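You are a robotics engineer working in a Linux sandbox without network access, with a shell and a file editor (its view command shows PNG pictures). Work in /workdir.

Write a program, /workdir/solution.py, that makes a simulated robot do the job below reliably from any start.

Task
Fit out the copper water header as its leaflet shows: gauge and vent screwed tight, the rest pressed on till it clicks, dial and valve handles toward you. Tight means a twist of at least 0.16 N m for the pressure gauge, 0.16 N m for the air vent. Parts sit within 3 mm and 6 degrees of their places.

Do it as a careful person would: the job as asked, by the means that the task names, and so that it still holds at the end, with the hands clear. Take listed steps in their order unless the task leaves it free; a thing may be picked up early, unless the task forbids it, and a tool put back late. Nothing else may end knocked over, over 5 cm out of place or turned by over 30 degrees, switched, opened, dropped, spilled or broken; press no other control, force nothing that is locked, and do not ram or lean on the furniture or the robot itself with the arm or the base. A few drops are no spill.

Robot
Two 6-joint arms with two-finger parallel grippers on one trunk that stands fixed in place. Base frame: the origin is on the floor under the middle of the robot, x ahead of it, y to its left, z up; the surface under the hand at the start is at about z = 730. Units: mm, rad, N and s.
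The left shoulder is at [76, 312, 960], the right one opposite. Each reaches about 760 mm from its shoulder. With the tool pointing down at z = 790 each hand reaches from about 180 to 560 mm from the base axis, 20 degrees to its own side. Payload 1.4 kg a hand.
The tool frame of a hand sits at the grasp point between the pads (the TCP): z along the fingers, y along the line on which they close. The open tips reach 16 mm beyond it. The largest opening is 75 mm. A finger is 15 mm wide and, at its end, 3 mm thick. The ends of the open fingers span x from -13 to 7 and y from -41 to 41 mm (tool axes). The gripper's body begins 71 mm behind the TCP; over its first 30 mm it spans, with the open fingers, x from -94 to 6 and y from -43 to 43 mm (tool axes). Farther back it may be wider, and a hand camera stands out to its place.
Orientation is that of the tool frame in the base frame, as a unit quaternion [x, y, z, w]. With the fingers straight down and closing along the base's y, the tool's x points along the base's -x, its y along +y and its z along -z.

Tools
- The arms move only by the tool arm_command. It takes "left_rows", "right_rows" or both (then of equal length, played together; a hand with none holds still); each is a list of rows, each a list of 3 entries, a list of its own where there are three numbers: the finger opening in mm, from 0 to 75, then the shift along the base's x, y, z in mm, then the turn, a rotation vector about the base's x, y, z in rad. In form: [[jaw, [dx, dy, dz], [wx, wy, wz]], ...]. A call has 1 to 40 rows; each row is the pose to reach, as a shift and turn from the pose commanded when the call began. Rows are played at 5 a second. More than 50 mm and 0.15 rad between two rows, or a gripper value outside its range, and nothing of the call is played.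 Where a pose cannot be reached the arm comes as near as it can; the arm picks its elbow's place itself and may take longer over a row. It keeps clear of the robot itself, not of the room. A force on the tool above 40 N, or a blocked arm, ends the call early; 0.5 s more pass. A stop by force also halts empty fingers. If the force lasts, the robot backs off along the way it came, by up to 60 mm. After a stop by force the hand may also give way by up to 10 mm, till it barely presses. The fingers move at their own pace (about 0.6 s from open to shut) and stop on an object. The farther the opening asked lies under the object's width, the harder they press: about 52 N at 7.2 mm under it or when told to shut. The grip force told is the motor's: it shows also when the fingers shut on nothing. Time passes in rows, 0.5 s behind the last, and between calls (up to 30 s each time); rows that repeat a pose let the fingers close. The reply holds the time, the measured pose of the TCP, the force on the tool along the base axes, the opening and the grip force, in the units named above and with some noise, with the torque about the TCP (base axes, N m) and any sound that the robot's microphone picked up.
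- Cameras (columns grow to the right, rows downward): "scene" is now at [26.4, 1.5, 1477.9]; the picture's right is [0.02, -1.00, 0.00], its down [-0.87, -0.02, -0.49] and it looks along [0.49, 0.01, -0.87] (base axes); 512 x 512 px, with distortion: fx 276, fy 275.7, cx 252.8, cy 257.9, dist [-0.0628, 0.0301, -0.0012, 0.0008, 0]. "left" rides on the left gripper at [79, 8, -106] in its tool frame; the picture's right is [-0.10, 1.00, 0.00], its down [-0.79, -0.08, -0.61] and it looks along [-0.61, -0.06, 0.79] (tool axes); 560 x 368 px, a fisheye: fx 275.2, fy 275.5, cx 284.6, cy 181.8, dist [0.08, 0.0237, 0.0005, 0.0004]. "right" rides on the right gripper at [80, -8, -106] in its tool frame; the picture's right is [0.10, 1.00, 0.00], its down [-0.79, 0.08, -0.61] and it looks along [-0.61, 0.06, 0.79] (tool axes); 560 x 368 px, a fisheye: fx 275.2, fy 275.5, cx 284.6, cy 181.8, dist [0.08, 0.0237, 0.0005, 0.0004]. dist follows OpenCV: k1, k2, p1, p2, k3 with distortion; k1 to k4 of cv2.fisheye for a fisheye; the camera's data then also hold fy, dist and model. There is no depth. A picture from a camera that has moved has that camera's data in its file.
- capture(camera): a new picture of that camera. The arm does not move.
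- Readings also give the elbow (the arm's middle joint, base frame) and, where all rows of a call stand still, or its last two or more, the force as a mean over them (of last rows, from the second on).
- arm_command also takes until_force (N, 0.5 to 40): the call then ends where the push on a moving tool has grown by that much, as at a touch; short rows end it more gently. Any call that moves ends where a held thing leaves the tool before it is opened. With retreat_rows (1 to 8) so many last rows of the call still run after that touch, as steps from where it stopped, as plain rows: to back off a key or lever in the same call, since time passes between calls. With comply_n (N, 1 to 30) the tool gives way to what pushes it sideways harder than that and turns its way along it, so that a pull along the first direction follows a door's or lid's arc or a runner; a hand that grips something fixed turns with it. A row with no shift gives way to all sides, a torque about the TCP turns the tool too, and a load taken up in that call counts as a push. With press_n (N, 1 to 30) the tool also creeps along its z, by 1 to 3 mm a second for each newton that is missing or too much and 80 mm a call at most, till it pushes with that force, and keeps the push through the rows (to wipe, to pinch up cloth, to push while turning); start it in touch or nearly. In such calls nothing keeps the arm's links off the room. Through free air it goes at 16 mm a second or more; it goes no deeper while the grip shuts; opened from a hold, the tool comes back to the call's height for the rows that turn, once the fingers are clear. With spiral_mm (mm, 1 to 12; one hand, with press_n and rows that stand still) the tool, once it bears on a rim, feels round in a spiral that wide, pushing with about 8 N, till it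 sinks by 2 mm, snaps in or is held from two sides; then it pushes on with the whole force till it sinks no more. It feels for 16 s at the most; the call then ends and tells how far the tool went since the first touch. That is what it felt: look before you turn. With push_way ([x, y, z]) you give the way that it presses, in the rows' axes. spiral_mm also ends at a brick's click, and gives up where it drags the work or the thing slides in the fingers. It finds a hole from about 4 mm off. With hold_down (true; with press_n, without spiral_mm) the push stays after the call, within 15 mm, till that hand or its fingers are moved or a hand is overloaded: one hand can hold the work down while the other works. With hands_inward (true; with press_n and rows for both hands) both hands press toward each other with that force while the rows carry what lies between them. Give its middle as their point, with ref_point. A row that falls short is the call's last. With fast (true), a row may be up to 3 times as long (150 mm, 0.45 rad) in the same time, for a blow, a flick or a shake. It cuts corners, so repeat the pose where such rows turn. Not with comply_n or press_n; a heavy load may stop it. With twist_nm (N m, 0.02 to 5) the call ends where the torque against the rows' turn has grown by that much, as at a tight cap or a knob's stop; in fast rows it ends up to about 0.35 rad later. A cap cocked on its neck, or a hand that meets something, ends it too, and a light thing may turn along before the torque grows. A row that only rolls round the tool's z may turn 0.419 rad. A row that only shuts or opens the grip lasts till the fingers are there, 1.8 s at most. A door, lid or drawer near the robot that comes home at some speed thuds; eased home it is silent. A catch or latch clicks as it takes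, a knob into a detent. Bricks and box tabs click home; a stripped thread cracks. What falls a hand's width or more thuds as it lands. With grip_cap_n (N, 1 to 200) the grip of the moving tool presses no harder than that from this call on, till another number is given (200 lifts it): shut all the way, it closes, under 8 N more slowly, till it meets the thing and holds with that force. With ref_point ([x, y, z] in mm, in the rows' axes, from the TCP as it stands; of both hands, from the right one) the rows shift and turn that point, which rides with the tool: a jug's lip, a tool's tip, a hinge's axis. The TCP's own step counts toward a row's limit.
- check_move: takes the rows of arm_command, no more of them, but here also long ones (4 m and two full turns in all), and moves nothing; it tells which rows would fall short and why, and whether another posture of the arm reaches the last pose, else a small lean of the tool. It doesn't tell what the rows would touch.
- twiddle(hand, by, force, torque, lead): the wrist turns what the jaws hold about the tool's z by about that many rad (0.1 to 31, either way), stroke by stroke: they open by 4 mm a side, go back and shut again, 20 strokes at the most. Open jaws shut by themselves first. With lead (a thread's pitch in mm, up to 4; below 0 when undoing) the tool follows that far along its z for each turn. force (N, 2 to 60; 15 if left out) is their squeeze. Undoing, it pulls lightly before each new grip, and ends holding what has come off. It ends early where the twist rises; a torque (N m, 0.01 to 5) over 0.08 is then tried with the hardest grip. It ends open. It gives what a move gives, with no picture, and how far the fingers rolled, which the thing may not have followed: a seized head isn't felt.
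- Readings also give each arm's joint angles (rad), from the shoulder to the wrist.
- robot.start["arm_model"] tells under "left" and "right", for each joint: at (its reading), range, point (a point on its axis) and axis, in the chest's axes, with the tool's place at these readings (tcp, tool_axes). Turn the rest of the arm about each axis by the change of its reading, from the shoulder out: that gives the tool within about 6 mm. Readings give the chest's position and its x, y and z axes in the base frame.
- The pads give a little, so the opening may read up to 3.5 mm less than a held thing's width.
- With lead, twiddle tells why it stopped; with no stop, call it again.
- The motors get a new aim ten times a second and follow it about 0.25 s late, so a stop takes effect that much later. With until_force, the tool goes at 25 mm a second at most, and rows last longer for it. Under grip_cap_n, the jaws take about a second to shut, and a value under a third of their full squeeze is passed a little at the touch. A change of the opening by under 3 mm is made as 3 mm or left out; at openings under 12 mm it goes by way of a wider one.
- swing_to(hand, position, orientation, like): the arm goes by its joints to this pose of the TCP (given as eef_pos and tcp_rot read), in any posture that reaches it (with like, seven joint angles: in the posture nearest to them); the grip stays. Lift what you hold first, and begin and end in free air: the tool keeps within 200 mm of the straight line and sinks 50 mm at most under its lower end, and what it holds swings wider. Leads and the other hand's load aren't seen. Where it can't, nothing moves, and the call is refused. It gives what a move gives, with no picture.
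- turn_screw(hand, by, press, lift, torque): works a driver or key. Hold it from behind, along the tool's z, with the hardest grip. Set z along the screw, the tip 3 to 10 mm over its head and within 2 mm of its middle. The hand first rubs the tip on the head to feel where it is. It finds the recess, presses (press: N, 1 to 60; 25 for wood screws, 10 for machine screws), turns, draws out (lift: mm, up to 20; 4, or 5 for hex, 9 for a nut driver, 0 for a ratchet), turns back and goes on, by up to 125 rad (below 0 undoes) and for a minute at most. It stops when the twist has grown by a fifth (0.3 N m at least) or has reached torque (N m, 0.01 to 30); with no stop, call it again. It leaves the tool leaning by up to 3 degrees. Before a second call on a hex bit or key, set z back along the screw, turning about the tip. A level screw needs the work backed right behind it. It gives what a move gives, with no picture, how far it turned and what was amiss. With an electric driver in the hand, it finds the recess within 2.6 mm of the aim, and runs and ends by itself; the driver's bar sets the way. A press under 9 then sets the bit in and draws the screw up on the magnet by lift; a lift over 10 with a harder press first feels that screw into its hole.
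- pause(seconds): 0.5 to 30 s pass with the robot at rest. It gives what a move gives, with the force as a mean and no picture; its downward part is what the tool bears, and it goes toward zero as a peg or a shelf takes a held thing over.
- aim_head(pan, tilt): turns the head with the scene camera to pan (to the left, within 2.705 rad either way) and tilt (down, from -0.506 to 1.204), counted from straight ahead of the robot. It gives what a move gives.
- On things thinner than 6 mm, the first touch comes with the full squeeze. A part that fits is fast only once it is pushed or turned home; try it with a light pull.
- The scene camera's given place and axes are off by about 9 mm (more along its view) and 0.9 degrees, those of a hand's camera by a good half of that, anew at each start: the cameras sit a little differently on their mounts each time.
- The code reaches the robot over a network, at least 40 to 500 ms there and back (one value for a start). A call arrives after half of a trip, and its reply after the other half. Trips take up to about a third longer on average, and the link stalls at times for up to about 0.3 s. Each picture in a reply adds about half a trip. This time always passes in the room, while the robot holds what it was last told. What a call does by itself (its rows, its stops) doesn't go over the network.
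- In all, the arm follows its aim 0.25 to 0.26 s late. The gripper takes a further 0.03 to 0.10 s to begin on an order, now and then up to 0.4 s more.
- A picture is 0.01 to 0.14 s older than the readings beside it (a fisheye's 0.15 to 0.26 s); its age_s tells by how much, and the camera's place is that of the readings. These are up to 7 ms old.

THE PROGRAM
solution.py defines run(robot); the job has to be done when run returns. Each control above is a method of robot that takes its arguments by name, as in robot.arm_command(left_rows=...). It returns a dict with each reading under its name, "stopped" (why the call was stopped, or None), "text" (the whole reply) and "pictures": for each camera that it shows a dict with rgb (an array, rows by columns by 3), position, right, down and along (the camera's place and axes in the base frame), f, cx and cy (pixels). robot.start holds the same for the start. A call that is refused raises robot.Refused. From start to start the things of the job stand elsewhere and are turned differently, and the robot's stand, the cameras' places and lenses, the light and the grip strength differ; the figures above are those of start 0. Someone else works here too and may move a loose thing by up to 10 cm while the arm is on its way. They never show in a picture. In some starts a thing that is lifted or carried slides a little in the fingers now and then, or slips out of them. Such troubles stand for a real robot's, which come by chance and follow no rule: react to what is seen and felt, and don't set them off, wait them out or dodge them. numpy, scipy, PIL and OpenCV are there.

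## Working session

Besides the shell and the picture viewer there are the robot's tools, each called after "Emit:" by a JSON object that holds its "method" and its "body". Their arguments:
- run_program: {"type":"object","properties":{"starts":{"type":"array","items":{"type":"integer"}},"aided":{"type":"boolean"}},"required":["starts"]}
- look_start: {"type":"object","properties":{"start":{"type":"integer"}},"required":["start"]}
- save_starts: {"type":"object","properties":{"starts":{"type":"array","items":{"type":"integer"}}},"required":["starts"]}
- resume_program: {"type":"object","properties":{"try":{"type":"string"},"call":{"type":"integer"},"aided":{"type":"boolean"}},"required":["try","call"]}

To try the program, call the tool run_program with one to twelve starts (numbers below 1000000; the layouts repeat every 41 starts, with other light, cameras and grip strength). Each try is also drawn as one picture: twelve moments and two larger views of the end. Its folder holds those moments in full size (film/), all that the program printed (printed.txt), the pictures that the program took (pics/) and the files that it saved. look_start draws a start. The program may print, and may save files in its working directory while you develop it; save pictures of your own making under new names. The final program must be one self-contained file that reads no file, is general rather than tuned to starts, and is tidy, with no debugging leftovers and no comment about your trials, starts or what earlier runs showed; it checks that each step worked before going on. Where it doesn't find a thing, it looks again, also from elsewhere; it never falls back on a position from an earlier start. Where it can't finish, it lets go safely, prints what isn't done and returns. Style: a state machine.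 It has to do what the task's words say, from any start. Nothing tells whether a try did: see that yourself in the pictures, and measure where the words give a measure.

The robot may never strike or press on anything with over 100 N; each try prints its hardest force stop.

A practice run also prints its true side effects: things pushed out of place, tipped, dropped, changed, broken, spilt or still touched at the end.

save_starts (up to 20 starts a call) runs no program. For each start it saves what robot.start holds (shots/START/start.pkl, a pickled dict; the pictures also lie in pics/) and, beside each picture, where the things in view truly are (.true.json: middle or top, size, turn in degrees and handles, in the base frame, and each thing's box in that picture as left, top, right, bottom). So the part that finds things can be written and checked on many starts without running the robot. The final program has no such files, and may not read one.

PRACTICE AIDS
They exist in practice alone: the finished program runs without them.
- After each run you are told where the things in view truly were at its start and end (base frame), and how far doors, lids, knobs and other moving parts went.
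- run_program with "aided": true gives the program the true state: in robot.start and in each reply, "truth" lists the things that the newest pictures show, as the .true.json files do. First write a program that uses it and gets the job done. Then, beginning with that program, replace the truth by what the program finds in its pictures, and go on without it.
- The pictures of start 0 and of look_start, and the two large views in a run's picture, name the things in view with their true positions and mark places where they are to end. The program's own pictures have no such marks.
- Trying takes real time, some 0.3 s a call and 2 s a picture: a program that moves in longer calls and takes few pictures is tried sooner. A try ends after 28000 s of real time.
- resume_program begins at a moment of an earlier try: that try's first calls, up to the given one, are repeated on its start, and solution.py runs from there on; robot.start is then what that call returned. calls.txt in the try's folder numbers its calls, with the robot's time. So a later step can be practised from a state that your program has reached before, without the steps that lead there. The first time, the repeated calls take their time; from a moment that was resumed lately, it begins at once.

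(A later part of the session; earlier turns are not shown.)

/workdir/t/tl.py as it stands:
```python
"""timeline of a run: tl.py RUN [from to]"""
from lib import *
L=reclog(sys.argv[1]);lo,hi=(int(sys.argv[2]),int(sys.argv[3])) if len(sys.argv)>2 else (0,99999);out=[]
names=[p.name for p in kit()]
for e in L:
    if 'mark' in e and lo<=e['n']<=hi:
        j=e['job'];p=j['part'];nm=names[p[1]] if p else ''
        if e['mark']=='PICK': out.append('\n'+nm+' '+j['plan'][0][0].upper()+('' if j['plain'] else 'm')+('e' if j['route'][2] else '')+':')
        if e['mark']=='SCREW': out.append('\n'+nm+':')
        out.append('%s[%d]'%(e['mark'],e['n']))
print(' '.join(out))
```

Emit:
{"method": "run_program", "body": {"starts": [45,59,81,64,70,83,51,62], "aided": true}}

```text
start 45: the program ran to its end; ended at 2143 s after 1196 calls; force stops 0; side effects: none; picture: runs/039_start45/film.png
truly, at the start (base frame, mm): red valve middle [501.0, 136.0, 741.0], turned -26.0 degrees; red pipe middle [565.0, 315.0, 781.0], turned 90.0 degrees; blue valve middle [454.0, 223.0, 741.0], turned -179.0 degrees; blue pipe middle [465.0, 315.0, 781.0], turned 90.0 degrees; white valve middle [378.0, -216.0, 741.0], turned 152.0 degrees; white pipe middle [515.0, 315.0, 781.0], turned 90.0 degrees; orange valve middle [419.0, -12.0, 741.0], turned 90.0 degrees; orange pipe middle [615.0, 315.0, 781.0], turned 90.0 degrees; stop cap middle [421.0, 135.0, 745.0], turned -43.0 degrees; stop cap middle [679.0, 99.0, 745.0], turned 155.0 degrees; pressure gauge middle [452.0, -204.0, 741.0], turned 77.0 degrees; air vent middle [473.0, -65.0, 746.0], turned 57.0 degrees; thumb nut middle [455.0, 435.0, 737.0], turned 90.0 degrees; thumb nut middle [525.0, 435.0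, 737.0], turned 90.0 degrees; red crank middle [635.0, 427.0, 745.0], turned -90.0 degrees
truly, at the end (base frame, mm): red valve middle [555.0, 155.0, 822.0], turned -90.0 degrees; red pipe middle [560.0, 155.0, 877.0], turned 34.0 degrees; blue valve middle [556.0, 105.0, 822.0], turned -90.0 degrees; blue pipe middle [562.0, 104.0, 877.0], turned 34.0 degrees; white valve middle [555.0, 5.0, 822.0], turned -89.0 degrees; white pipe middle [560.0, 5.0, 878.0], turned 58.0 degrees; orange valve middle [555.0, -45.0, 822.0], turned -92.0 degrees; orange pipe middle [558.0, -44.0, 877.0], turned 37.0 degrees; stop cap middle [560.0, 55.0, 805.0], turned -90.0 degrees; stop cap middle [560.0, -95.0, 805.0], turned 156.0 degrees; pressure gauge middle [560.0, 220.0, 823.0], turned -91.0 degrees; air vent middle [560.0, -160.0, 821.0], turned 124.0 degrees
CARRY: the air vent slipped out of the fingers.
  ^ [271] air vent
PICK: the white valve isn't where it was.
  ^ [674] white valve
PICK: the red valve isn't where it was.
  ^ [811] red valve
PICK: the white pipe isn't where it was.
  ^ [941] white pipe
PUSH_HOME: the white pipe isn't where it was.
  ^ [1040] white pipe
Not done: white pipe.
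[1196] END t=2143 real=2346 cpu=400 pics=262

start 59: the program ran to its end; ended at 1913 s after 974 calls; force stops 0; side effects: none; picture: runs/039_start59/film.png
truly, at the start (base frame, mm): red valve middle [365.0, -320.0, 741.0], turned -175.0 degrees; red pipe middle [515.0, 165.0, 781.0], turned 90.0 degrees; blue valve middle [591.0, 121.0, 743.0], turned 58.0 degrees; blue pipe middle [415.0, 165.0, 781.0], turned 90.0 degrees; white valve middle [354.0, 17.0, 741.0], turned 80.0 degrees; white pipe middle [465.0, 165.0, 781.0], turned 90.0 degrees; orange valve middle [435.0, 47.0, 741.0], turned -136.0 degrees; orange pipe middle [565.0, 165.0, 781.0], turned 90.0 degrees; stop cap middle [439.0, -100.0, 745.0], turned -121.0 degrees; stop cap middle [383.0, -78.0, 745.0], turned -39.0 degrees; pressure gauge middle [585.0, -171.0, 741.0], turned 78.0 degrees; air vent middle [625.0, -431.0, 746.0], turned 1.0 degrees; clear cover middle [370.0, 458.0, 746.0], turned -90.0 degrees; thumb nut middle [405.0, 285.0, 737.0], turned 90.0 degrees; turntable base middle [485.0, 458.0, 758.0], turned -90.0 degrees; thumb nut middle [475.0, 285.0, 737.0], turned 90.0 degrees
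truly, at the end (base frame, mm): red valve middle [505.0, 5.0, 822.0], turned -90.0 degrees; red pipe middle [511.0, 5.0, 877.0], turned 29.0 degrees; blue valve middle [506.0, -45.0, 822.0], turned -90.0 degrees; blue pipe middle [512.0, -46.0, 877.0], turned 116.0 degrees; white valve middle [505.0, -145.0, 822.0], turned -89.0 degrees; white pipe middle [510.0, -145.0, 877.0], turned 16.0 degrees; orange valve middle [505.0, -195.0, 822.0], turned -90.0 degrees; orange pipe middle [511.0, -195.0, 877.0], turned 101.0 degrees; stop cap middle [510.0, -95.0, 805.0], turned -175.0 degrees; stop cap middle [510.0, -245.0, 805.0], turned -22.0 degrees; pressure gauge middle [510.0, 70.0, 823.0], turned -90.0 degrees; air vent middle [510.0, -310.0, 821.0], turned 157.0 degrees; clear cover middle [370.0, 458.0, 746.0], turned -90.0 degrees
PICK: the blue valve isn't where it was.
  ^ [567] blue valve
SET_ON: the blue pipe didn't go in.
  ^ [898] blue pipe
The header is fitted out.
[974] END t=1913 real=2145 cpu=331 pics=211

start 81: the program ran to its end; ended at 2293 s after 1106 calls; force stops 0; side effects: none; picture: runs/039_start81/film.png
truly, at the start (base frame, mm): red valve middle [321.0, 154.0, 741.0], turned 85.0 degrees; red pipe middle [515.0, 265.0, 781.0], turned 90.0 degrees; blue valve middle [358.0, -138.0, 741.0], turned 64.0 degrees; blue pipe middle [415.0, 265.0, 781.0], turned 90.0 degrees; white valve middle [618.0, 89.0, 741.0], turned -127.0 degrees; white pipe middle [465.0, 265.0, 781.0], turned 90.0 degrees; orange valve middle [615.0, -38.0, 741.0], turned -39.0 degrees; orange pipe middle [565.0, 265.0, 781.0], turned 90.0 degrees; stop cap middle [628.0, 261.0, 745.0], turned -73.0 degrees; stop cap middle [343.0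, -290.0, 745.0], turned 132.0 degrees; pressure gauge middle [462.0, -210.0, 749.0], turned -7.0 degrees; air vent middle [585.0, -347.0, 746.0], turned -169.0 degrees; clear cover middle [370.0, 558.0, 746.0], turned -90.0 degrees; thumb nut middle [405.0, 385.0, 737.0], turned 90.0 degrees; thumb nut middle [475.0, 385.0, 737.0], turned 90.0 degrees; turntable base middle [485.0, 558.0, 758.0], turned -90.0 degrees
truly, at the end (base frame, mm): red valve middle [505.0, 105.0, 822.0], turned -89.0 degrees; red pipe middle [510.0, 105.0, 877.0], turned 57.0 degrees; blue valve middle [504.0, 55.0, 822.0], turned -90.0 degrees; blue pipe middle [508.0, 56.0, 877.0], turned 43.0 degrees; white valve middle [505.0, -45.0, 822.0], turned -90.0 degrees; white pipe middle [510.0, -45.0, 877.0], turned 128.0 degrees; orange valve middle [505.0, -95.0, 822.0], turned -90.0 degrees; orange pipe middle [511.0, -96.0, 877.0], turned 115.0 degrees; stop cap middle [510.0, 5.0, 805.0], turned -83.0 degrees; stop cap middle [510.0, -145.0, 805.0], turned -157.0 degrees; pressure gauge middle [510.0, 170.0, 823.0], turned -105.0 degrees; air vent middle [510.0, -210.0, 821.0], turned -167.0 degrees; clear cover middle [370.0, 558.0, 746.0], turned -90.0 degrees
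PICK: the pressure gauge isn't where it was.
  ^ [70] pressure gauge
SET_ON: the orange pipe didn't go in.
  ^ [909] orange pipe
PICK: the white pipe isn't where it was.
  ^ [974] white pipe
Not done: pressure gauge.
[1106] END t=2293 real=2397 cpu=334 pics=239

start 64: the program ran to its end; ended at 2336 s after 1457 calls; force stops 29, the hardest at 48 N; side effects: none; picture: runs/039_start64/film.png
truly, at the start (base frame, mm): red valve middle [476.0, 81.0, 741.0], turned 75.0 degrees; red pipe middle [365.0, 265.0, 781.0], turned 90.0 degrees; blue valve middle [505.0, 280.0, 741.0], turned 140.0 degrees; blue pipe middle [265.0, 265.0, 781.0], turned 90.0 degrees; white valve middle [404.0, -209.0, 762.0], turned -105.0 degrees; white pipe middle [315.0, 265.0, 781.0], turned 90.0 degrees; orange valve middle [475.0, -7.0, 741.0], turned -93.0 degrees; orange pipe middle [415.0, 265.0, 781.0], turned 90.0 degrees; stop cap middle [182.0, 98.0, 745.0], turned -27.0 degrees; stop cap middle [235.0, 24.0, 745.0], turned -165.0 degrees; pressure gauge middle [228.0, -244.0, 741.0], turned -131.0 degrees; air vent middle [455.0, -109.0, 746.0], turned -46.0 degrees; thumb nut middle [325.0, 385.0, 737.0], turned 90.0 degrees; thumb nut middle [255.0, 385.0, 737.0], turned 90.0 degrees; red crank middle [435.0, 377.0, 745.0], turned -90.0 degrees; green gear middle [470.0, 495.0, 760.0], turned -50.0 degrees
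truly, at the end (base frame, mm): red valve middle [355.0, 105.0, 822.0], turned 91.0 degrees; red pipe middle [365.0, 265.0, 781.0], turned 90.0 degrees; blue valve middle [355.0, 55.0, 822.0], turned 92.0 degrees; blue pipe middle [265.0, 265.0, 781.0], turned 90.0 degrees; white valve middle [355.0, -45.0, 822.0], turned -91.0 degrees; white pipe middle [360.0, -45.0, 877.0], turned 99.0 degrees; orange valve middle [355.0, -95.0, 822.0], turned -89.0 degrees; orange pipe middle [359.0, -94.0, 877.0], turned 25.0 degrees; stop cap middle [360.0, 5.0, 805.0], turned -151.0 degrees; stop cap middle [360.0, -145.0, 805.0], turned -121.0 degrees; pressure gauge middle [360.0, 170.0, 823.0], turned -89.0 degrees; air vent middle [360.0, -210.0, 821.0], turned 71.0 degrees; clear cover middle [220.0, 557.0, 746.0], turned -90.0 degrees; thumb nut middle [255.0, 385.0, 737.0], turned 90.0 degrees; turntable base middle [335.0, 557.0, 758.0], turned -90.0 degrees; thumb nut middle [325.0, 385.0, 737.0], turned 90.0 degrees
PICK: the red valve isn't where it was.
  ^ [1361] red valve
Not done: blue valve, red valve, blue pipe, red pipe.
[1457] END t=2336 real=2346 cpu=336 pics=244

start 70: the program ran to its end; ended at 1678 s after 948 calls; force stops 0; side effects: none; picture: runs/039_start70/film.png
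truly, at the start (base frame, mm): red valve middle [376.0, 8.0, 741.0], turned 134.0 degrees; red pipe middle [515.0, 165.0, 781.0], turned 90.0 degrees; blue valve middle [347.0, 217.0, 741.0], turned -36.0 degrees; blue pipe middle [415.0, 165.0, 781.0], turned 90.0 degrees; white valve middle [365.0, -188.0, 741.0], turned 164.0 degrees; white pipe middle [465.0, 165.0, 781.0], turned 90.0 degrees; orange valve middle [600.0, -44.0, 741.0], turned -109.0 degrees; orange pipe middle [565.0, 165.0, 781.0], turned 90.0 degrees; stop cap middle [353.0, 96.0, 745.0], turned -116.0 degrees; stop cap middle [361.0, -267.0, 745.0], turned -102.0 degrees; pressure gauge middle [461.0, -96.0, 748.0], turned 163.0 degrees; air vent middle [364.0, -352.0, 746.0], turned -63.0 degrees; clear cover middle [370.0, 457.0, 746.0], turned -90.0 degrees; thumb nut middle [405.0, 285.0, 737.0], turned 90.0 degrees; turntable base middle [485.0, 457.0, 758.0], turned -90.0 degrees; thumb nut middle [475.0, 285.0, 737.0], turned 90.0 degrees
truly, at the end (base frame, mm): red valve middle [505.0, 5.0, 822.0], turned -89.0 degrees; red pipe middle [510.0, 5.0, 877.0], turned 49.0 degrees; blue valve middle [505.0, -45.0, 822.0], turned -91.0 degrees; blue pipe middle [510.0, -45.0, 877.0], turned 84.0 degrees; white valve middle [504.0, -145.0, 822.0], turned -90.0 degrees; white pipe middle [508.0, -146.0, 877.0], turned 36.0 degrees; orange valve middle [505.0, -195.0, 822.0], turned -90.0 degrees; orange pipe middle [511.0, -195.0, 877.0], turned 75.0 degrees; stop cap middle [510.0, -95.0, 805.0], turned -126.0 degrees; stop cap middle [510.0, -245.0, 805.0], turned -69.0 degrees; pressure gauge middle [510.0, 70.0, 823.0], turned -89.0 degrees; air vent middle [510.0, -310.0,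 821.0], turned -179.0 degrees; clear cover middle [370.0, 457.0, 746.0], turned -90.0 degrees
PICK: the white pipe isn't where it was.
  ^ [817] white pipe
PICK: the white pipe isn't where it was.
  ^ [826] white pipe
The header is fitted out.
[948] END t=1678 real=1882 cpu=282 pics=202

start 83: the program ran to its end; ended at 2239 s after 1193 calls; force stops 0; side effects: none; picture: runs/039_start83/film.png
truly, at the start (base frame, mm): red valve middle [395.0, 143.0, 741.0], turned -44.0 degrees; red pipe middle [565.0, 165.0, 781.0], turned 90.0 degrees; blue valve middle [653.0, -122.0, 741.0], turned 4.0 degrees; blue pipe middle [465.0, 165.0, 781.0], turned 90.0 degrees; white valve middle [401.0, -183.0, 741.0], turned 163.0 degrees; white pipe middle [515.0, 165.0, 781.0], turned 90.0 degrees; orange valve middle [386.0, 19.0, 741.0], turned -179.0 degrees; orange pipe middle [615.0, 165.0, 781.0], turned 90.0 degrees; stop cap middle [390.0, -111.0, 745.0], turned -4.0 degrees; stop cap middle [517.0, -443.0, 745.0], turned 35.0 degrees; pressure gauge middle [630.0, -182.0, 749.0], turned -86.0 degrees; air vent middle [486.0, -112.0, 746.0], turned -88.0 degrees; clear cover middle [420.0, 457.0, 746.0], turned -90.0 degrees; thumb nut middle [455.0, 285.0, 737.0], turned 90.0 degrees; turntable base middle [535.0, 457.0, 758.0], turned -90.0 degrees; thumb nut middle [525.0, 285.0, 737.0], turned 90.0 degrees
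truly, at the end (base frame, mm): red valve middle [555.0, 5.0, 822.0], turned -89.0 degrees; red pipe middle [561.0, 4.0, 877.0], turned 105.0 degrees; blue valve middle [556.0, -45.0, 822.0], turned -90.0 degrees; blue pipe middle [563.0, -44.0, 877.0], turned 50.0 degrees; white valve middle [555.0, -145.0, 822.0], turned -90.0 degrees; white pipe middle [560.0, -145.0, 877.0], turned 25.0 degrees; orange valve middle [556.0, -195.0, 822.0], turned -90.0 degrees; orange pipe middle [563.0, -195.0, 877.0], turned 82.0 degrees; stop cap middle [560.0, -245.0, 805.0], turned -12.0 degrees; stop cap middle [560.0, -95.0, 805.0], turned 144.0 degrees; pressure gauge middle [560.0, 70.0, 823.0], turned -89.0 degrees; air vent middle [560.0, -310.0, 821.0], turned -154.0 degrees
PICK: the white valve isn't where it was.
  ^ [569] white valve
SET_ON: the blue pipe didn't go in.
  ^ [990] blue pipe
SET_ON: the blue pipe didn't go in.
  ^ [1105] blue pipe
The header is fitted out.
[1193] END t=2239 real=2483 cpu=369 pics=251

start 51: the program ran to its end; ended at 1533 s after 833 calls; force stops 0; side effects: none; picture: runs/039_start51/film.png
truly, at the start (base frame, mm): red valve middle [404.0, -38.0, 742.0], turned -9.0 degrees; red pipe middle [465.0, 215.0, 781.0], turned 90.0 degrees; blue valve middle [276.0, -10.0, 741.0], turned 144.0 degrees; blue pipe middle [365.0, 215.0, 781.0], turned 90.0 degrees; white valve middle [374.0, -136.0, 741.0], turned -19.0 degrees; white pipe middle [415.0, 215.0, 781.0], turned 90.0 degrees; orange valve middle [522.0, 31.0, 741.0], turned 8.0 degrees; orange pipe middle [515.0, 215.0, 781.0], turned 90.0 degrees; stop cap middle [282.0, -84.0, 745.0], turned -78.0 degrees; stop cap middle [320.0, -254.0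, 745.0], turned -57.0 degrees; pressure gauge middle [526.0, -55.0, 741.0], turned -173.0 degrees; air vent middle [428.0, -306.0, 757.0], turned 130.0 degrees; thumb nut middle [355.0, 335.0, 737.0], turned 90.0 degrees; thumb nut middle [425.0, 335.0, 737.0], turned 90.0 degrees; red crank middle [535.0, 328.0, 745.0], turned -90.0 degrees; leaflet middle [734.0, -118.0, 863.0], turned -86.0 degrees
truly, at the end (base frame, mm): red valve middle [455.0, 55.0, 822.0], turned -89.0 degrees; red pipe middle [458.0, 56.0, 877.0], turned 59.0 degrees; blue valve middle [455.0, 5.0, 822.0], turned -89.0 degrees; blue pipe middle [459.0, 5.0, 877.0], turned 3.0 degrees; white valve middle [455.0, -94.0, 822.0], turned -90.0 degrees; white pipe middle [460.0, -93.0, 877.0], turned -112.0 degrees; orange valve middle [456.0, -145.0, 822.0], turned -91.0 degrees; orange pipe middle [462.0, -147.0, 877.0], turned 125.0 degrees; stop cap middle [460.0, -195.0, 805.0], turned -146.0 degrees; stop cap middle [460.0, -45.0, 805.0], turned 1.0 degrees; pressure gauge middle [460.0, 120.0, 823.0], turned -89.0 degrees; air vent middle [460.0, -260.0, 821.0], turned -169.0 degrees; clear cover middle [320.0, 508.0, 746.0], turned -90.0 degrees
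The header is fitted out.
[833] END t=1533 real=1790 cpu=275 pics=188

start 62: the program ran to its end; ended at 1737 s after 879 calls; force stops 1, the hardest at 40 N; side effects: none; picture: runs/039_start62/film.png
truly, at the start (base frame, mm): red valve middle [426.0, -475.0, 741.0], turned -114.0 degrees; red pipe middle [481.0, -247.0, 781.0], turned 45.0 degrees; blue valve middle [302.0, -325.0, 741.0], turned 151.0 degrees; blue pipe middle [410.0, -177.0, 781.0], turned 45.0 degrees; white valve middle [468.0, -365.0, 741.0], turned 121.0 degrees; white pipe middle [445.0, -212.0, 781.0], turned 45.0 degrees; orange valve middle [331.0, -179.0, 741.0], turned 58.0 degrees; orange pipe middle [516.0, -283.0, 781.0], turned 45.0 degrees; stop cap middle [368.0, -515.0, 745.0], turned -82.0 degrees; stop cap middle [232.0, -371.0, 745.0], turned -120.0 degrees; pressure gauge middle [244.0, -518.0, 779.0], turned -167.0 degrees; air vent middle [299.0, -545.0, 746.0], turned -87.0 degrees; thumb nut middle [488.0, -85.0, 737.0], turned 45.0 degrees; thumb nut middle [537.0, -134.0, 737.0], turned 45.0 degrees; clear cover middle [585.0, 62.0, 746.0], turned -135.0 degrees; leaflet middle [507.0, -625.0, 863.0], turned -134.0 degrees
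truly, at the end (base frame, mm): red valve middle [360.0, -353.0, 822.0], turned -135.0 degrees; red pipe middle [363.0, -356.0, 877.0], turned 67.0 degrees; blue valve middle [325.0, -389.0, 822.0], turned -136.0 degrees; blue pipe middle [329.0, -393.0, 877.0], turned -38.0 degrees; white valve middle [254.0, -460.0, 822.0], turned -135.0 degrees; white pipe middle [257.0, -463.0, 877.0], turned 32.0 degrees; orange valve middle [219.0, -495.0, 822.0], turned -134.0 degrees; orange pipe middle [223.0, -499.0, 877.0], turned 48.0 degrees; stop cap middle [187.0, -534.0, 805.0], turned -1.0 degrees; stop cap middle [293.0, -428.0, 805.0], turned -143.0 degrees; pressure gauge middle [410.0, -311.0, 823.0], turned -155.0 degrees; air vent middle [141.0, -580.0, 821.0], turned -67.0 degrees
PICK: the pressure gauge isn't where it was.
  ^ [29] pressure gauge
PICK: the air vent isn't where it was.
  ^ [245] air vent
Not done: pressure gauge.
[879] END t=1737 real=2046 cpu=311 pics=212
```

```bash
cd /workdir; ./py t/end.py 039_start45 039_start59 039_start81 039_start64 039_start70 039_start83 039_start51 039_start62; cat t/end.py; ./py t/tl.py 039_start81 | head -60
```

```text
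039_start45 pg [0.0, 0.0, 0.5] t0 y-1 | av [0.0, 0.0, 0.0] t0 | osc [0.0, 0.0, 0.0] t0 | isc [0.0, 0.0, 0.0] t0 | ov [0.0, 0.0, 0.0] t1 y-2 | wv [0.0, 0.0, 0.0] t0 y1 | bv [1.0, 0.0, 0.0] t2 y0 | rv [0.0, 0.0, 0.0] t0 y0 | op [-2.0, 1.0, 0.0] t1 | wp [0.0, 0.0, 1.0] t0 | bp [2.0, -1.0, 0.0] t2 | rp [0.0, 0.0, 0.0] t0
039_start59 pg [0.0, 0.0, 0.5] t0 y0 | av [0.0, 0.0, 0.0] t0 | osc [0.0, 0.0, 0.0] t0 | isc [0.0, 0.0, 0.0] t0 | ov [0.0, 0.0, 0.0] t1 y0 | wv [0.0, 0.0, 0.0] t0 y1 | bv [1.0, 0.0, 0.0] t2 y0 | rv [0.0, 0.0, 0.0] t0 y0 | op [1.0, 0.0, 0.0] t1 | wp [0.0, 0.0, 0.0] t0 | bp [2.0, -1.0, 0.0] t2 | rp [1.0, 0.0, 0.0] t0
039_start81 pg [0.0, 0.0, 0.5] t0 y-15 | av [0.0, 0.0, 0.0] t0 | osc [0.0, 0.0, 0.0] t0 | isc [0.0, 0.0, 0.0] t0 | ov [0.0, 0.0, 0.0] t1 y0 | wv [0.0, 0.0, 0.0] t0 y0 | bv [-1.0, 0.0, 0.0] t2 y0 | rv [0.0, 0.0, 0.0] t0 y1 | op [1.0, -1.0, 0.0] t1 | wp [0.0, 0.0, 0.0] t0 | bp [-2.0, 1.0, 0.0] t2 | rp [0.0, 0.0, 0.0] t0
039_start64 pg [0.0, 0.0, 0.5] t0 y1 | av [0.0, 0.0, 0.0] t0 | osc [0.0, 0.0, 0.0] t0 | isc [0.0, 0.0, 0.0] t0 | ov [0.0, 0.0, 0.0] t1 y1 | wv [0.0, 0.0, 0.0] t0 y-1 | bv [0.0, 0.0, 0.0] t180 y-178 | rv [0.0, 0.0, 0.0] t180 y-179 | op [-1.0, 1.0, 0.0] t1 | wp [0.0, 0.0, 0.0] t0 | bp [-95.0, 210.0, -96.0] t0 | rp [5.0, 160.0, -96.0] t0
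039_start70 pg [0.0, 0.0, 0.5] t0 y1 | av [0.0, 0.0, 0.0] t0 | osc [0.0, 0.0, 0.0] t0 | isc [0.0, 0.0, 0.0] t0 | ov [0.0, 0.0, 0.0] t1 y0 | wv [-1.0, 0.0, 0.0] t1 y0 | bv [0.0, 0.0, 0.0] t0 y-1 | rv [0.0, 0.0, 0.0] t0 y1 | op [1.0, 0.0, 0.0] t1 | wp [-2.0, -1.0, 0.0] t1 | bp [0.0, 0.0, 0.0] t0 | rp [0.0, 0.0, 0.0] t0
039_start83 pg [0.0, 0.0, 0.5] t0 y1 | av [0.0, 0.0, 0.0] t0 | osc [0.0, 0.0, 0.0] t0 | isc [0.0, 0.0, 0.0] t0 | ov [1.0, 0.0, 0.0] t2 y0 | wv [0.0, 0.0, 0.0] t0 y0 | bv [1.0, 0.0, 0.0] t2 y0 | rv [0.0, 0.0, 0.0] t1 y1 | op [3.0, 0.0, 0.0] t2 | wp [0.0, 0.0, 0.0] t0 | bp [3.0, 1.0, 0.0] t2 | rp [1.0, -1.0, 0.0] t1
039_start51 pg [0.0, 0.0, 0.5] t0 y1 | av [0.0, 0.0, 0.0] t0 | osc [0.0, 0.0, 0.0] t0 | isc [0.0, 0.0, 0.0] t0 | ov [1.0, 0.0, 0.0] t2 y-1 | wv [0.0, 1.0, 0.0] t1 y0 | bv [0.0, 0.0, 0.0] t1 y1 | rv [0.0, 0.0, 0.0] t1 y1 | op [2.0, -2.0, 0.0] t2 | wp [0.0, 2.0, 0.0] t1 | bp [-1.0, 0.0, 0.0] t1 | rp [-2.0, 1.0, 0.0] t1
039_start62 pg [-0.2, 0.2, 0.5] t0 y-20 | av [-0.2, -0.2, 0.0] t0 | osc [-0.2, -0.1, 0.0] t0 | isc [-0.2, -0.2, 0.0] t0 | ov [-0.2, 0.1, 0.0] t1 y1 | wv [-0.2, -0.4, 0.0] t1 y0 | bv [-0.2, -0.0, 0.0] t0 y-1 | rv [-0.9, 0.2, 0.0] t1 y0 | op [0.5, 0.1, 0.0] t1 | wp [-1.0, -0.4, 0.0] t1 | bp [0.5, -0.0, 0.0] t0 | rp [-1.7, 0.2, 0.0] t1
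"""end.py RUN... : last true pose of each part against its place"""
from lib import *
for run in sys.argv[1:]:
    st=int(rundir(run).split('start')[1]);L=reclog(run);H=header_from_truth(start_truth(st));seen={}
    for e in L:
        if e.get('call')=='capture':
            for t in e['reply'].get('truth') or []:
                if is_part(t):
                    c=apply(inv(H),t['centre']);k=t['name']+('' if 'cap' not in t['name'] else ' o' if c[1]<-50 else ' i')
                    seen[k]=(c,t)
    out=[]
    for p in kit():
        k=[k for k in seen if k.replace('stop cap o','outer stop cap').replace('stop cap i','inner stop cap')==p.name]
        if not k: out.append(p.name+' ?');continue
        c,t=seen[k[0]];mid=[5,0,32] if p.kind.name=='valve' else [0,0,t['size'][2]/2];e=c-apply(p.place,mid)
        out.append('%s %s t%d%s'%(''.join(w[0] for w in p.name.split()),e.round(1).tolist(),t['tilt'],'' if p.kind.round else ' y%d'%round(wrap((t['yaw']+90)*DEG-heading(H[:3,0]))/DEG)))
    print(run,' | '.join(out))
ORIENT[0] SURVEY[4] CHOOSE[25] 
white valve Le: PICK[25] CARRY[34] PUT_DOWN[36] CHOOSE[42] 
pressure gauge R: PICK[42] CARRY[52] PUT_DOWN[54] CHOOSE[60] SEEK[60] CHOOSE[66] 
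pressure gauge L: PICK[66] RECOVER[70] CHOOSE[72] 
pressure gauge R: PICK[72] CARRY[84] PUT_DOWN[86] CHOOSE[95] SEEK[95] CHOOSE[101] 
pressure gauge L: PICK[101] CARRY[109] SET_ON[111] CHOOSE[126] 
pressure gauge: SCREW[126] CHECK[240] CHOOSE[240] 
pressure gauge: SCREW[240] CHECK[252] CHOOSE[252] 
pressure gauge: SCREW[252] CHECK[264] CHOOSE[264] 
pressure gauge: SCREW[264] CHECK[275] CHOOSE[275] 
air vent Rm: PICK[275] CARRY[284] PUT_DOWN[286] CHOOSE[294] 
air vent L: PICK[294] CARRY[307] PUT_DOWN[309] CHOOSE[316] 
air vent R: PICK[316] CARRY[327] SET_ON[329] CHOOSE[346] 
air vent: SCREW[346] CHECK[448] CHOOSE[448] 
outer stop cap R: PICK[448] CARRY[456] SET_ON[458] PRESS[468] CHECK[478] CHOOSE[478] 
inner stop cap L: PICK[478] CARRY[487] SET_ON[489] PRESS[499] CHECK[508] CHOOSE[508] 
orange valve Rm: PICK[508] CARRY[518] PUT_DOWN[520] CHOOSE[527] 
orange valve R: PICK[527] CARRY[535] PUT_DOWN[538] CHOOSE[548] 
orange valve R: PICK[548] CARRY[556] SET_ON[558] PRESS[566] CHECK[578] CHOOSE[580] 
white valve L: PICK[580] CARRY[589] PUT_DOWN[592] CHOOSE[599] 
white valve L: PICK[599] CARRY[609] SET_ON[611] PRESS[621] CHECK[631] CHOOSE[633] SEEK[633] CHOOSE[640] 
blue valve R: PICK[640] CARRY[651] PUT_DOWN[653] CHOOSE[659] 
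blue valve L: PICK[659] CARRY[672] PUT_DOWN[674] CHOOSE[682] 
blue valve L: PICK[682] CARRY[691] SET_ON[693] PRESS[703] CHECK[712] CHOOSE[714] 
red valve L: PICK[714] CARRY[723] PUT_DOWN[725] CHOOSE[731] 
red valve R: PICK[731] CARRY[742] PUT_DOWN[745] CHOOSE[755] SEEK[755] CHOOSE[761] SEEK[761] CHOOSE[765] 
red valve L: PICK[765] CARRY[773] SET_ON[775] PRESS[783] CHECK[793] CHOOSE[795] 
orange pipe L: PICK[795] CARRY[803] SET_ON[805] RECOVER[909] CARRY[912] SET_ON[914] PRESS[961] CHECK[970] CHOOSE[970] 
white pipe L: PICK[970] RECOVER[974] CHOOSE[975] SEEK[975] CHOOSE[979] 
white pipe L: PICK[979] CARRY[989] SET_ON[991] PRESS[1010] CHECK[1020] CHOOSE[1020] 
blue pipe L: PICK[1020] CARRY[1028] SET_ON[1030] PRESS[1049] CHECK[1058] CHOOSE[1058] SEEK[1058] CHOOSE[1062] 
red pipe L: PICK[1062] CARRY[1071] SET_ON[1073] PRESS[1091] CHECK[1100] CHOOSE[1100] INSPECT[1100] FINISH[1104] END[1106]
```

```bash
cd /workdir && cat t/ev.py t/calls.py | head -60; ./py t/ev.py 039_start81 101 275 | cut -c1-200
```

```text
"""errors against the truth, look by look: ev.py RUN [from to]"""
from lib import *
run=rundir(sys.argv[1]);st=int(run.split('start')[1]);L=reclog(sys.argv[1]);lo,hi=(int(sys.argv[2]),int(sys.argv[3])) if len(sys.argv)>2 else (0,99999)
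H=header_from_truth(start_truth(st));P=kit();state='';cur=None;truth=None
def err(d,i,truth,D):
    p=P[i];T=D@d['pose'];c=[]
    for t in truth:
        if is_part(t) and t['name'] in p.name:
            mid=[5,0,32] if p.kind.name=='valve' else [0,0,t['size'][2]/2]
            e=apply(T,mid)-np.array(t['centre']);tl=angle_between(T[:3,2],EZ)/DEG
            c.append((np.linalg.norm(e),'%s tilt %.1f/%.1f'%(e,tl,t['tilt'])+('' if p.kind.round else ' yaw %.1f'%(wrap(heading(T[:3,1])-t['yaw']*DEG)/DEG))+' foot %.0f'%(t['foot_top_z'][0]-730)))
    return min(c)[1] if c else '-'
if __name__=='__main__':
  for e in L:
    if 'mark' in e: state=e['mark'];cur=e['job']['part']
    if e.get('call')=='capture': truth=e['reply'].get('truth') or []
    if 'view' in e and lo<=e['n']<=hi:
        S=e['world'];D=H@inv(S['header']);h=S['hands'][e['side']];s='%d %s %s %s sure %.2f'%(e['n'],state,e.get('caller'),e['side'][0],e['sure'])
        if cur and state not in('SURVEY',):
            d=S['parts'][cur[1]];s+=' '+d['name']+(' held %.2f '%h['rest']['sure'] if h['part'] is not None else ' ')+(err(d,cur[1],truth,D) if d['pose'] is not None else 'LOST')
        print(s)
"""calls.py RUN from to : calls with forces, looks with errors"""
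from ev import *
side=None
for e in L:
    if 'mark' in e:
        state=e['mark'];cur=e['job']['part']
        if lo<=e['n']<=hi: print('--',state)
    if e.get('call')=='capture': truth=e['reply'].get('truth') or []
    if not lo<=e.get('n',-1)<=hi: continue
    if e.get('call')=='arm_command':
        a=e['args'];s='left' if 'left_rows' in a else 'right';r=e['reply'];rows=a[s+'_rows']
        print(e['n'],'n%d j%d'%(len(rows),rows[-1][0]),np.array(rows[-1][1]).round(1),'%.0f°'%(np.linalg.norm(rows[-1][2])/DEG),'at',r[s+'_eef_pos'],'F',r[s+'_force'],'Mz',r[s+'_moment'][2],'w',r[s+'_grip_width'],r.get('heard') or '',r['stopped'] or '')
    if 'view' in e:
        S=e['world'];D=H@inv(S['header']);h=S['hands'][e['side']];s='%d   LOOK %s %.2f'%(e['n'],e.get('caller'),e['sure'])
        if cur:
            d=S['parts'][cur[1]];s+=(' held %.2f '%h['rest']['sure'] if h['part'] is not None else ' ')+(err(d,cur[1],truth,D) if d['pose'] is not None else 'LOST')
            s+=' true '+str([(apply(inv(H),t['centre']).round(0).tolist()) for t in truth if t['name'] in d['name']])
        print(s)
101 SEEK look_at l sure 0.95 white valve LOST
103 PICK follow l sure 0.97 pressure gauge [ 1.32 -0.99 -1.86] tilt 0.4/0.0 yaw -0.7 foot 0
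105 PICK follow l sure 0.93 pressure gauge [ 1.3  -0.91 -1.7 ] tilt 0.4/0.0 yaw -0.7 foot 0
109 PICK pick l sure 0.80 pressure gauge held 0.87 [ 0.7  -0.58 -0.62] tilt 0.4/1.0 yaw 0.9 foot 26
111 CARRY carry l sure 0.78 pressure gauge held 0.77 [ 0.85  0.3  -0.97] tilt 0.3/1.0 yaw 0.5 foot 93
117 SET_ON bring l sure 0.75 pressure gauge held 0.77 [ 0.61 -0.04 -0.95] tilt 0.0/1.0 yaw 0.5 foot 68
122 SET_ON start_thread l sure 0.74 pressure gauge held 0.71 [ 0.2  -0.02 -0.4 ] tilt 0.2/0.0 yaw -0.7 foot 61
126 SET_ON let_go l sure 0.65 pressure gauge [0.33 0.32 0.15] tilt 1.0/0.0 yaw 0.2 foot 61
128 SCREW follow l sure 0.95 pressure gauge [-0.07 -0.08 -1.16] tilt 0.4/0.0 yaw 0.5 foot 61
130 SCREW follow l sure 0.93 pressure gauge [-0.23 -0.15 -0.92] tilt 0.2/0.0 yaw 0.6 foot 61
140 SCREW follow l sure 0.87 pressure gauge [ 0.1   0.17 -1.42] tilt 0.2/0.0 yaw -0.0 foot 60
149 SCREW follow l sure 0.91 pressure gauge [-0.11 -0.35 -1.25] tilt 0.1/0.0 yaw 0.8 foot 60
159 SCREW follow l sure 0.86 pressure gauge [ 0.21  0.28 -1.04] tilt 0.1/0.0 yaw -0.5 foot 59
168 SCREW follow l sure 0.90 pressure gauge [-0.13 -0.48 -1.82] tilt 0.3/0.0 yaw 0.3 foot 58
177 SCREW follow l sure 0.88 pressure gauge [ 0.25  0.38 -1.58] tilt 0.2/0.0 yaw 0.1 foot 58
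186 SCREW follow l sure 0.93 pressure gauge [-0.21 -0.4  -1.29] tilt 0.3/0.0 yaw 1.0 foot 57
195 SCREW follow l sure 0.88 pressure gauge [ 0.25  0.39 -2.04] tilt 0.3/0.0 yaw 0.2 foot 56
204 SCREW follow l sure 0.92 pressure gauge [-0.12 -0.51 -1.77] tilt 0.4/0.0 yaw 0.4 foot 55
240 SCREW let_go l sure 0.92 pressure gauge [-0.5  -0.08 -1.16] tilt 0.5/0.0 yaw -0.4 foot 55
242 SCREW follow l sure 0.85 pressure gauge [ 0.07 -0.31 -1.65] tilt 0.4/0.0 yaw -0.8 foot 55
244 SCREW follow l sure 0.90 pressure gauge [ 0.15  0.09 -1.69] tilt 0.4/0.0 yaw -0.4 foot 55
252 SCREW let_go l sure 0.87 pressure gauge [-0.23 -0.47 -1.01] tilt 0.6/0.0 yaw -0.3 foot 55
254 SCREW follow l sure 0.82 pressure gauge [ 0.01 -0.47 -1.31] tilt 0.7/0.0 yaw -0.6 foot 55
256 SCREW follow l sure 0.74 pressure gauge [ 0.37 -0.01 -1.62] tilt 0.6/0.0 yaw -0.4 foot 55
264 SCREW let_go l sure 0.80 pressure gauge [ 0.47 -0.62 -0.9 ] tilt 1.3/0.0 yaw -1.1 foot 55
266 SCREW follow l sure 0.77 pressure gauge [ 0.42 -0.62 -1.24] tilt 1.4/0.0 yaw -0.9 foot 55
268 SCREW follow l sure 0.88 pressure gauge [ 0.54 -0.25 -1.38] tilt 1.3/0.0 yaw -0.8 foot 55
275 SCREW let_go l sure 0.81 pressure gauge [ 0.57 -0.82 -0.78] tilt 1.6/0.0 yaw -1.2 foot 55
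```

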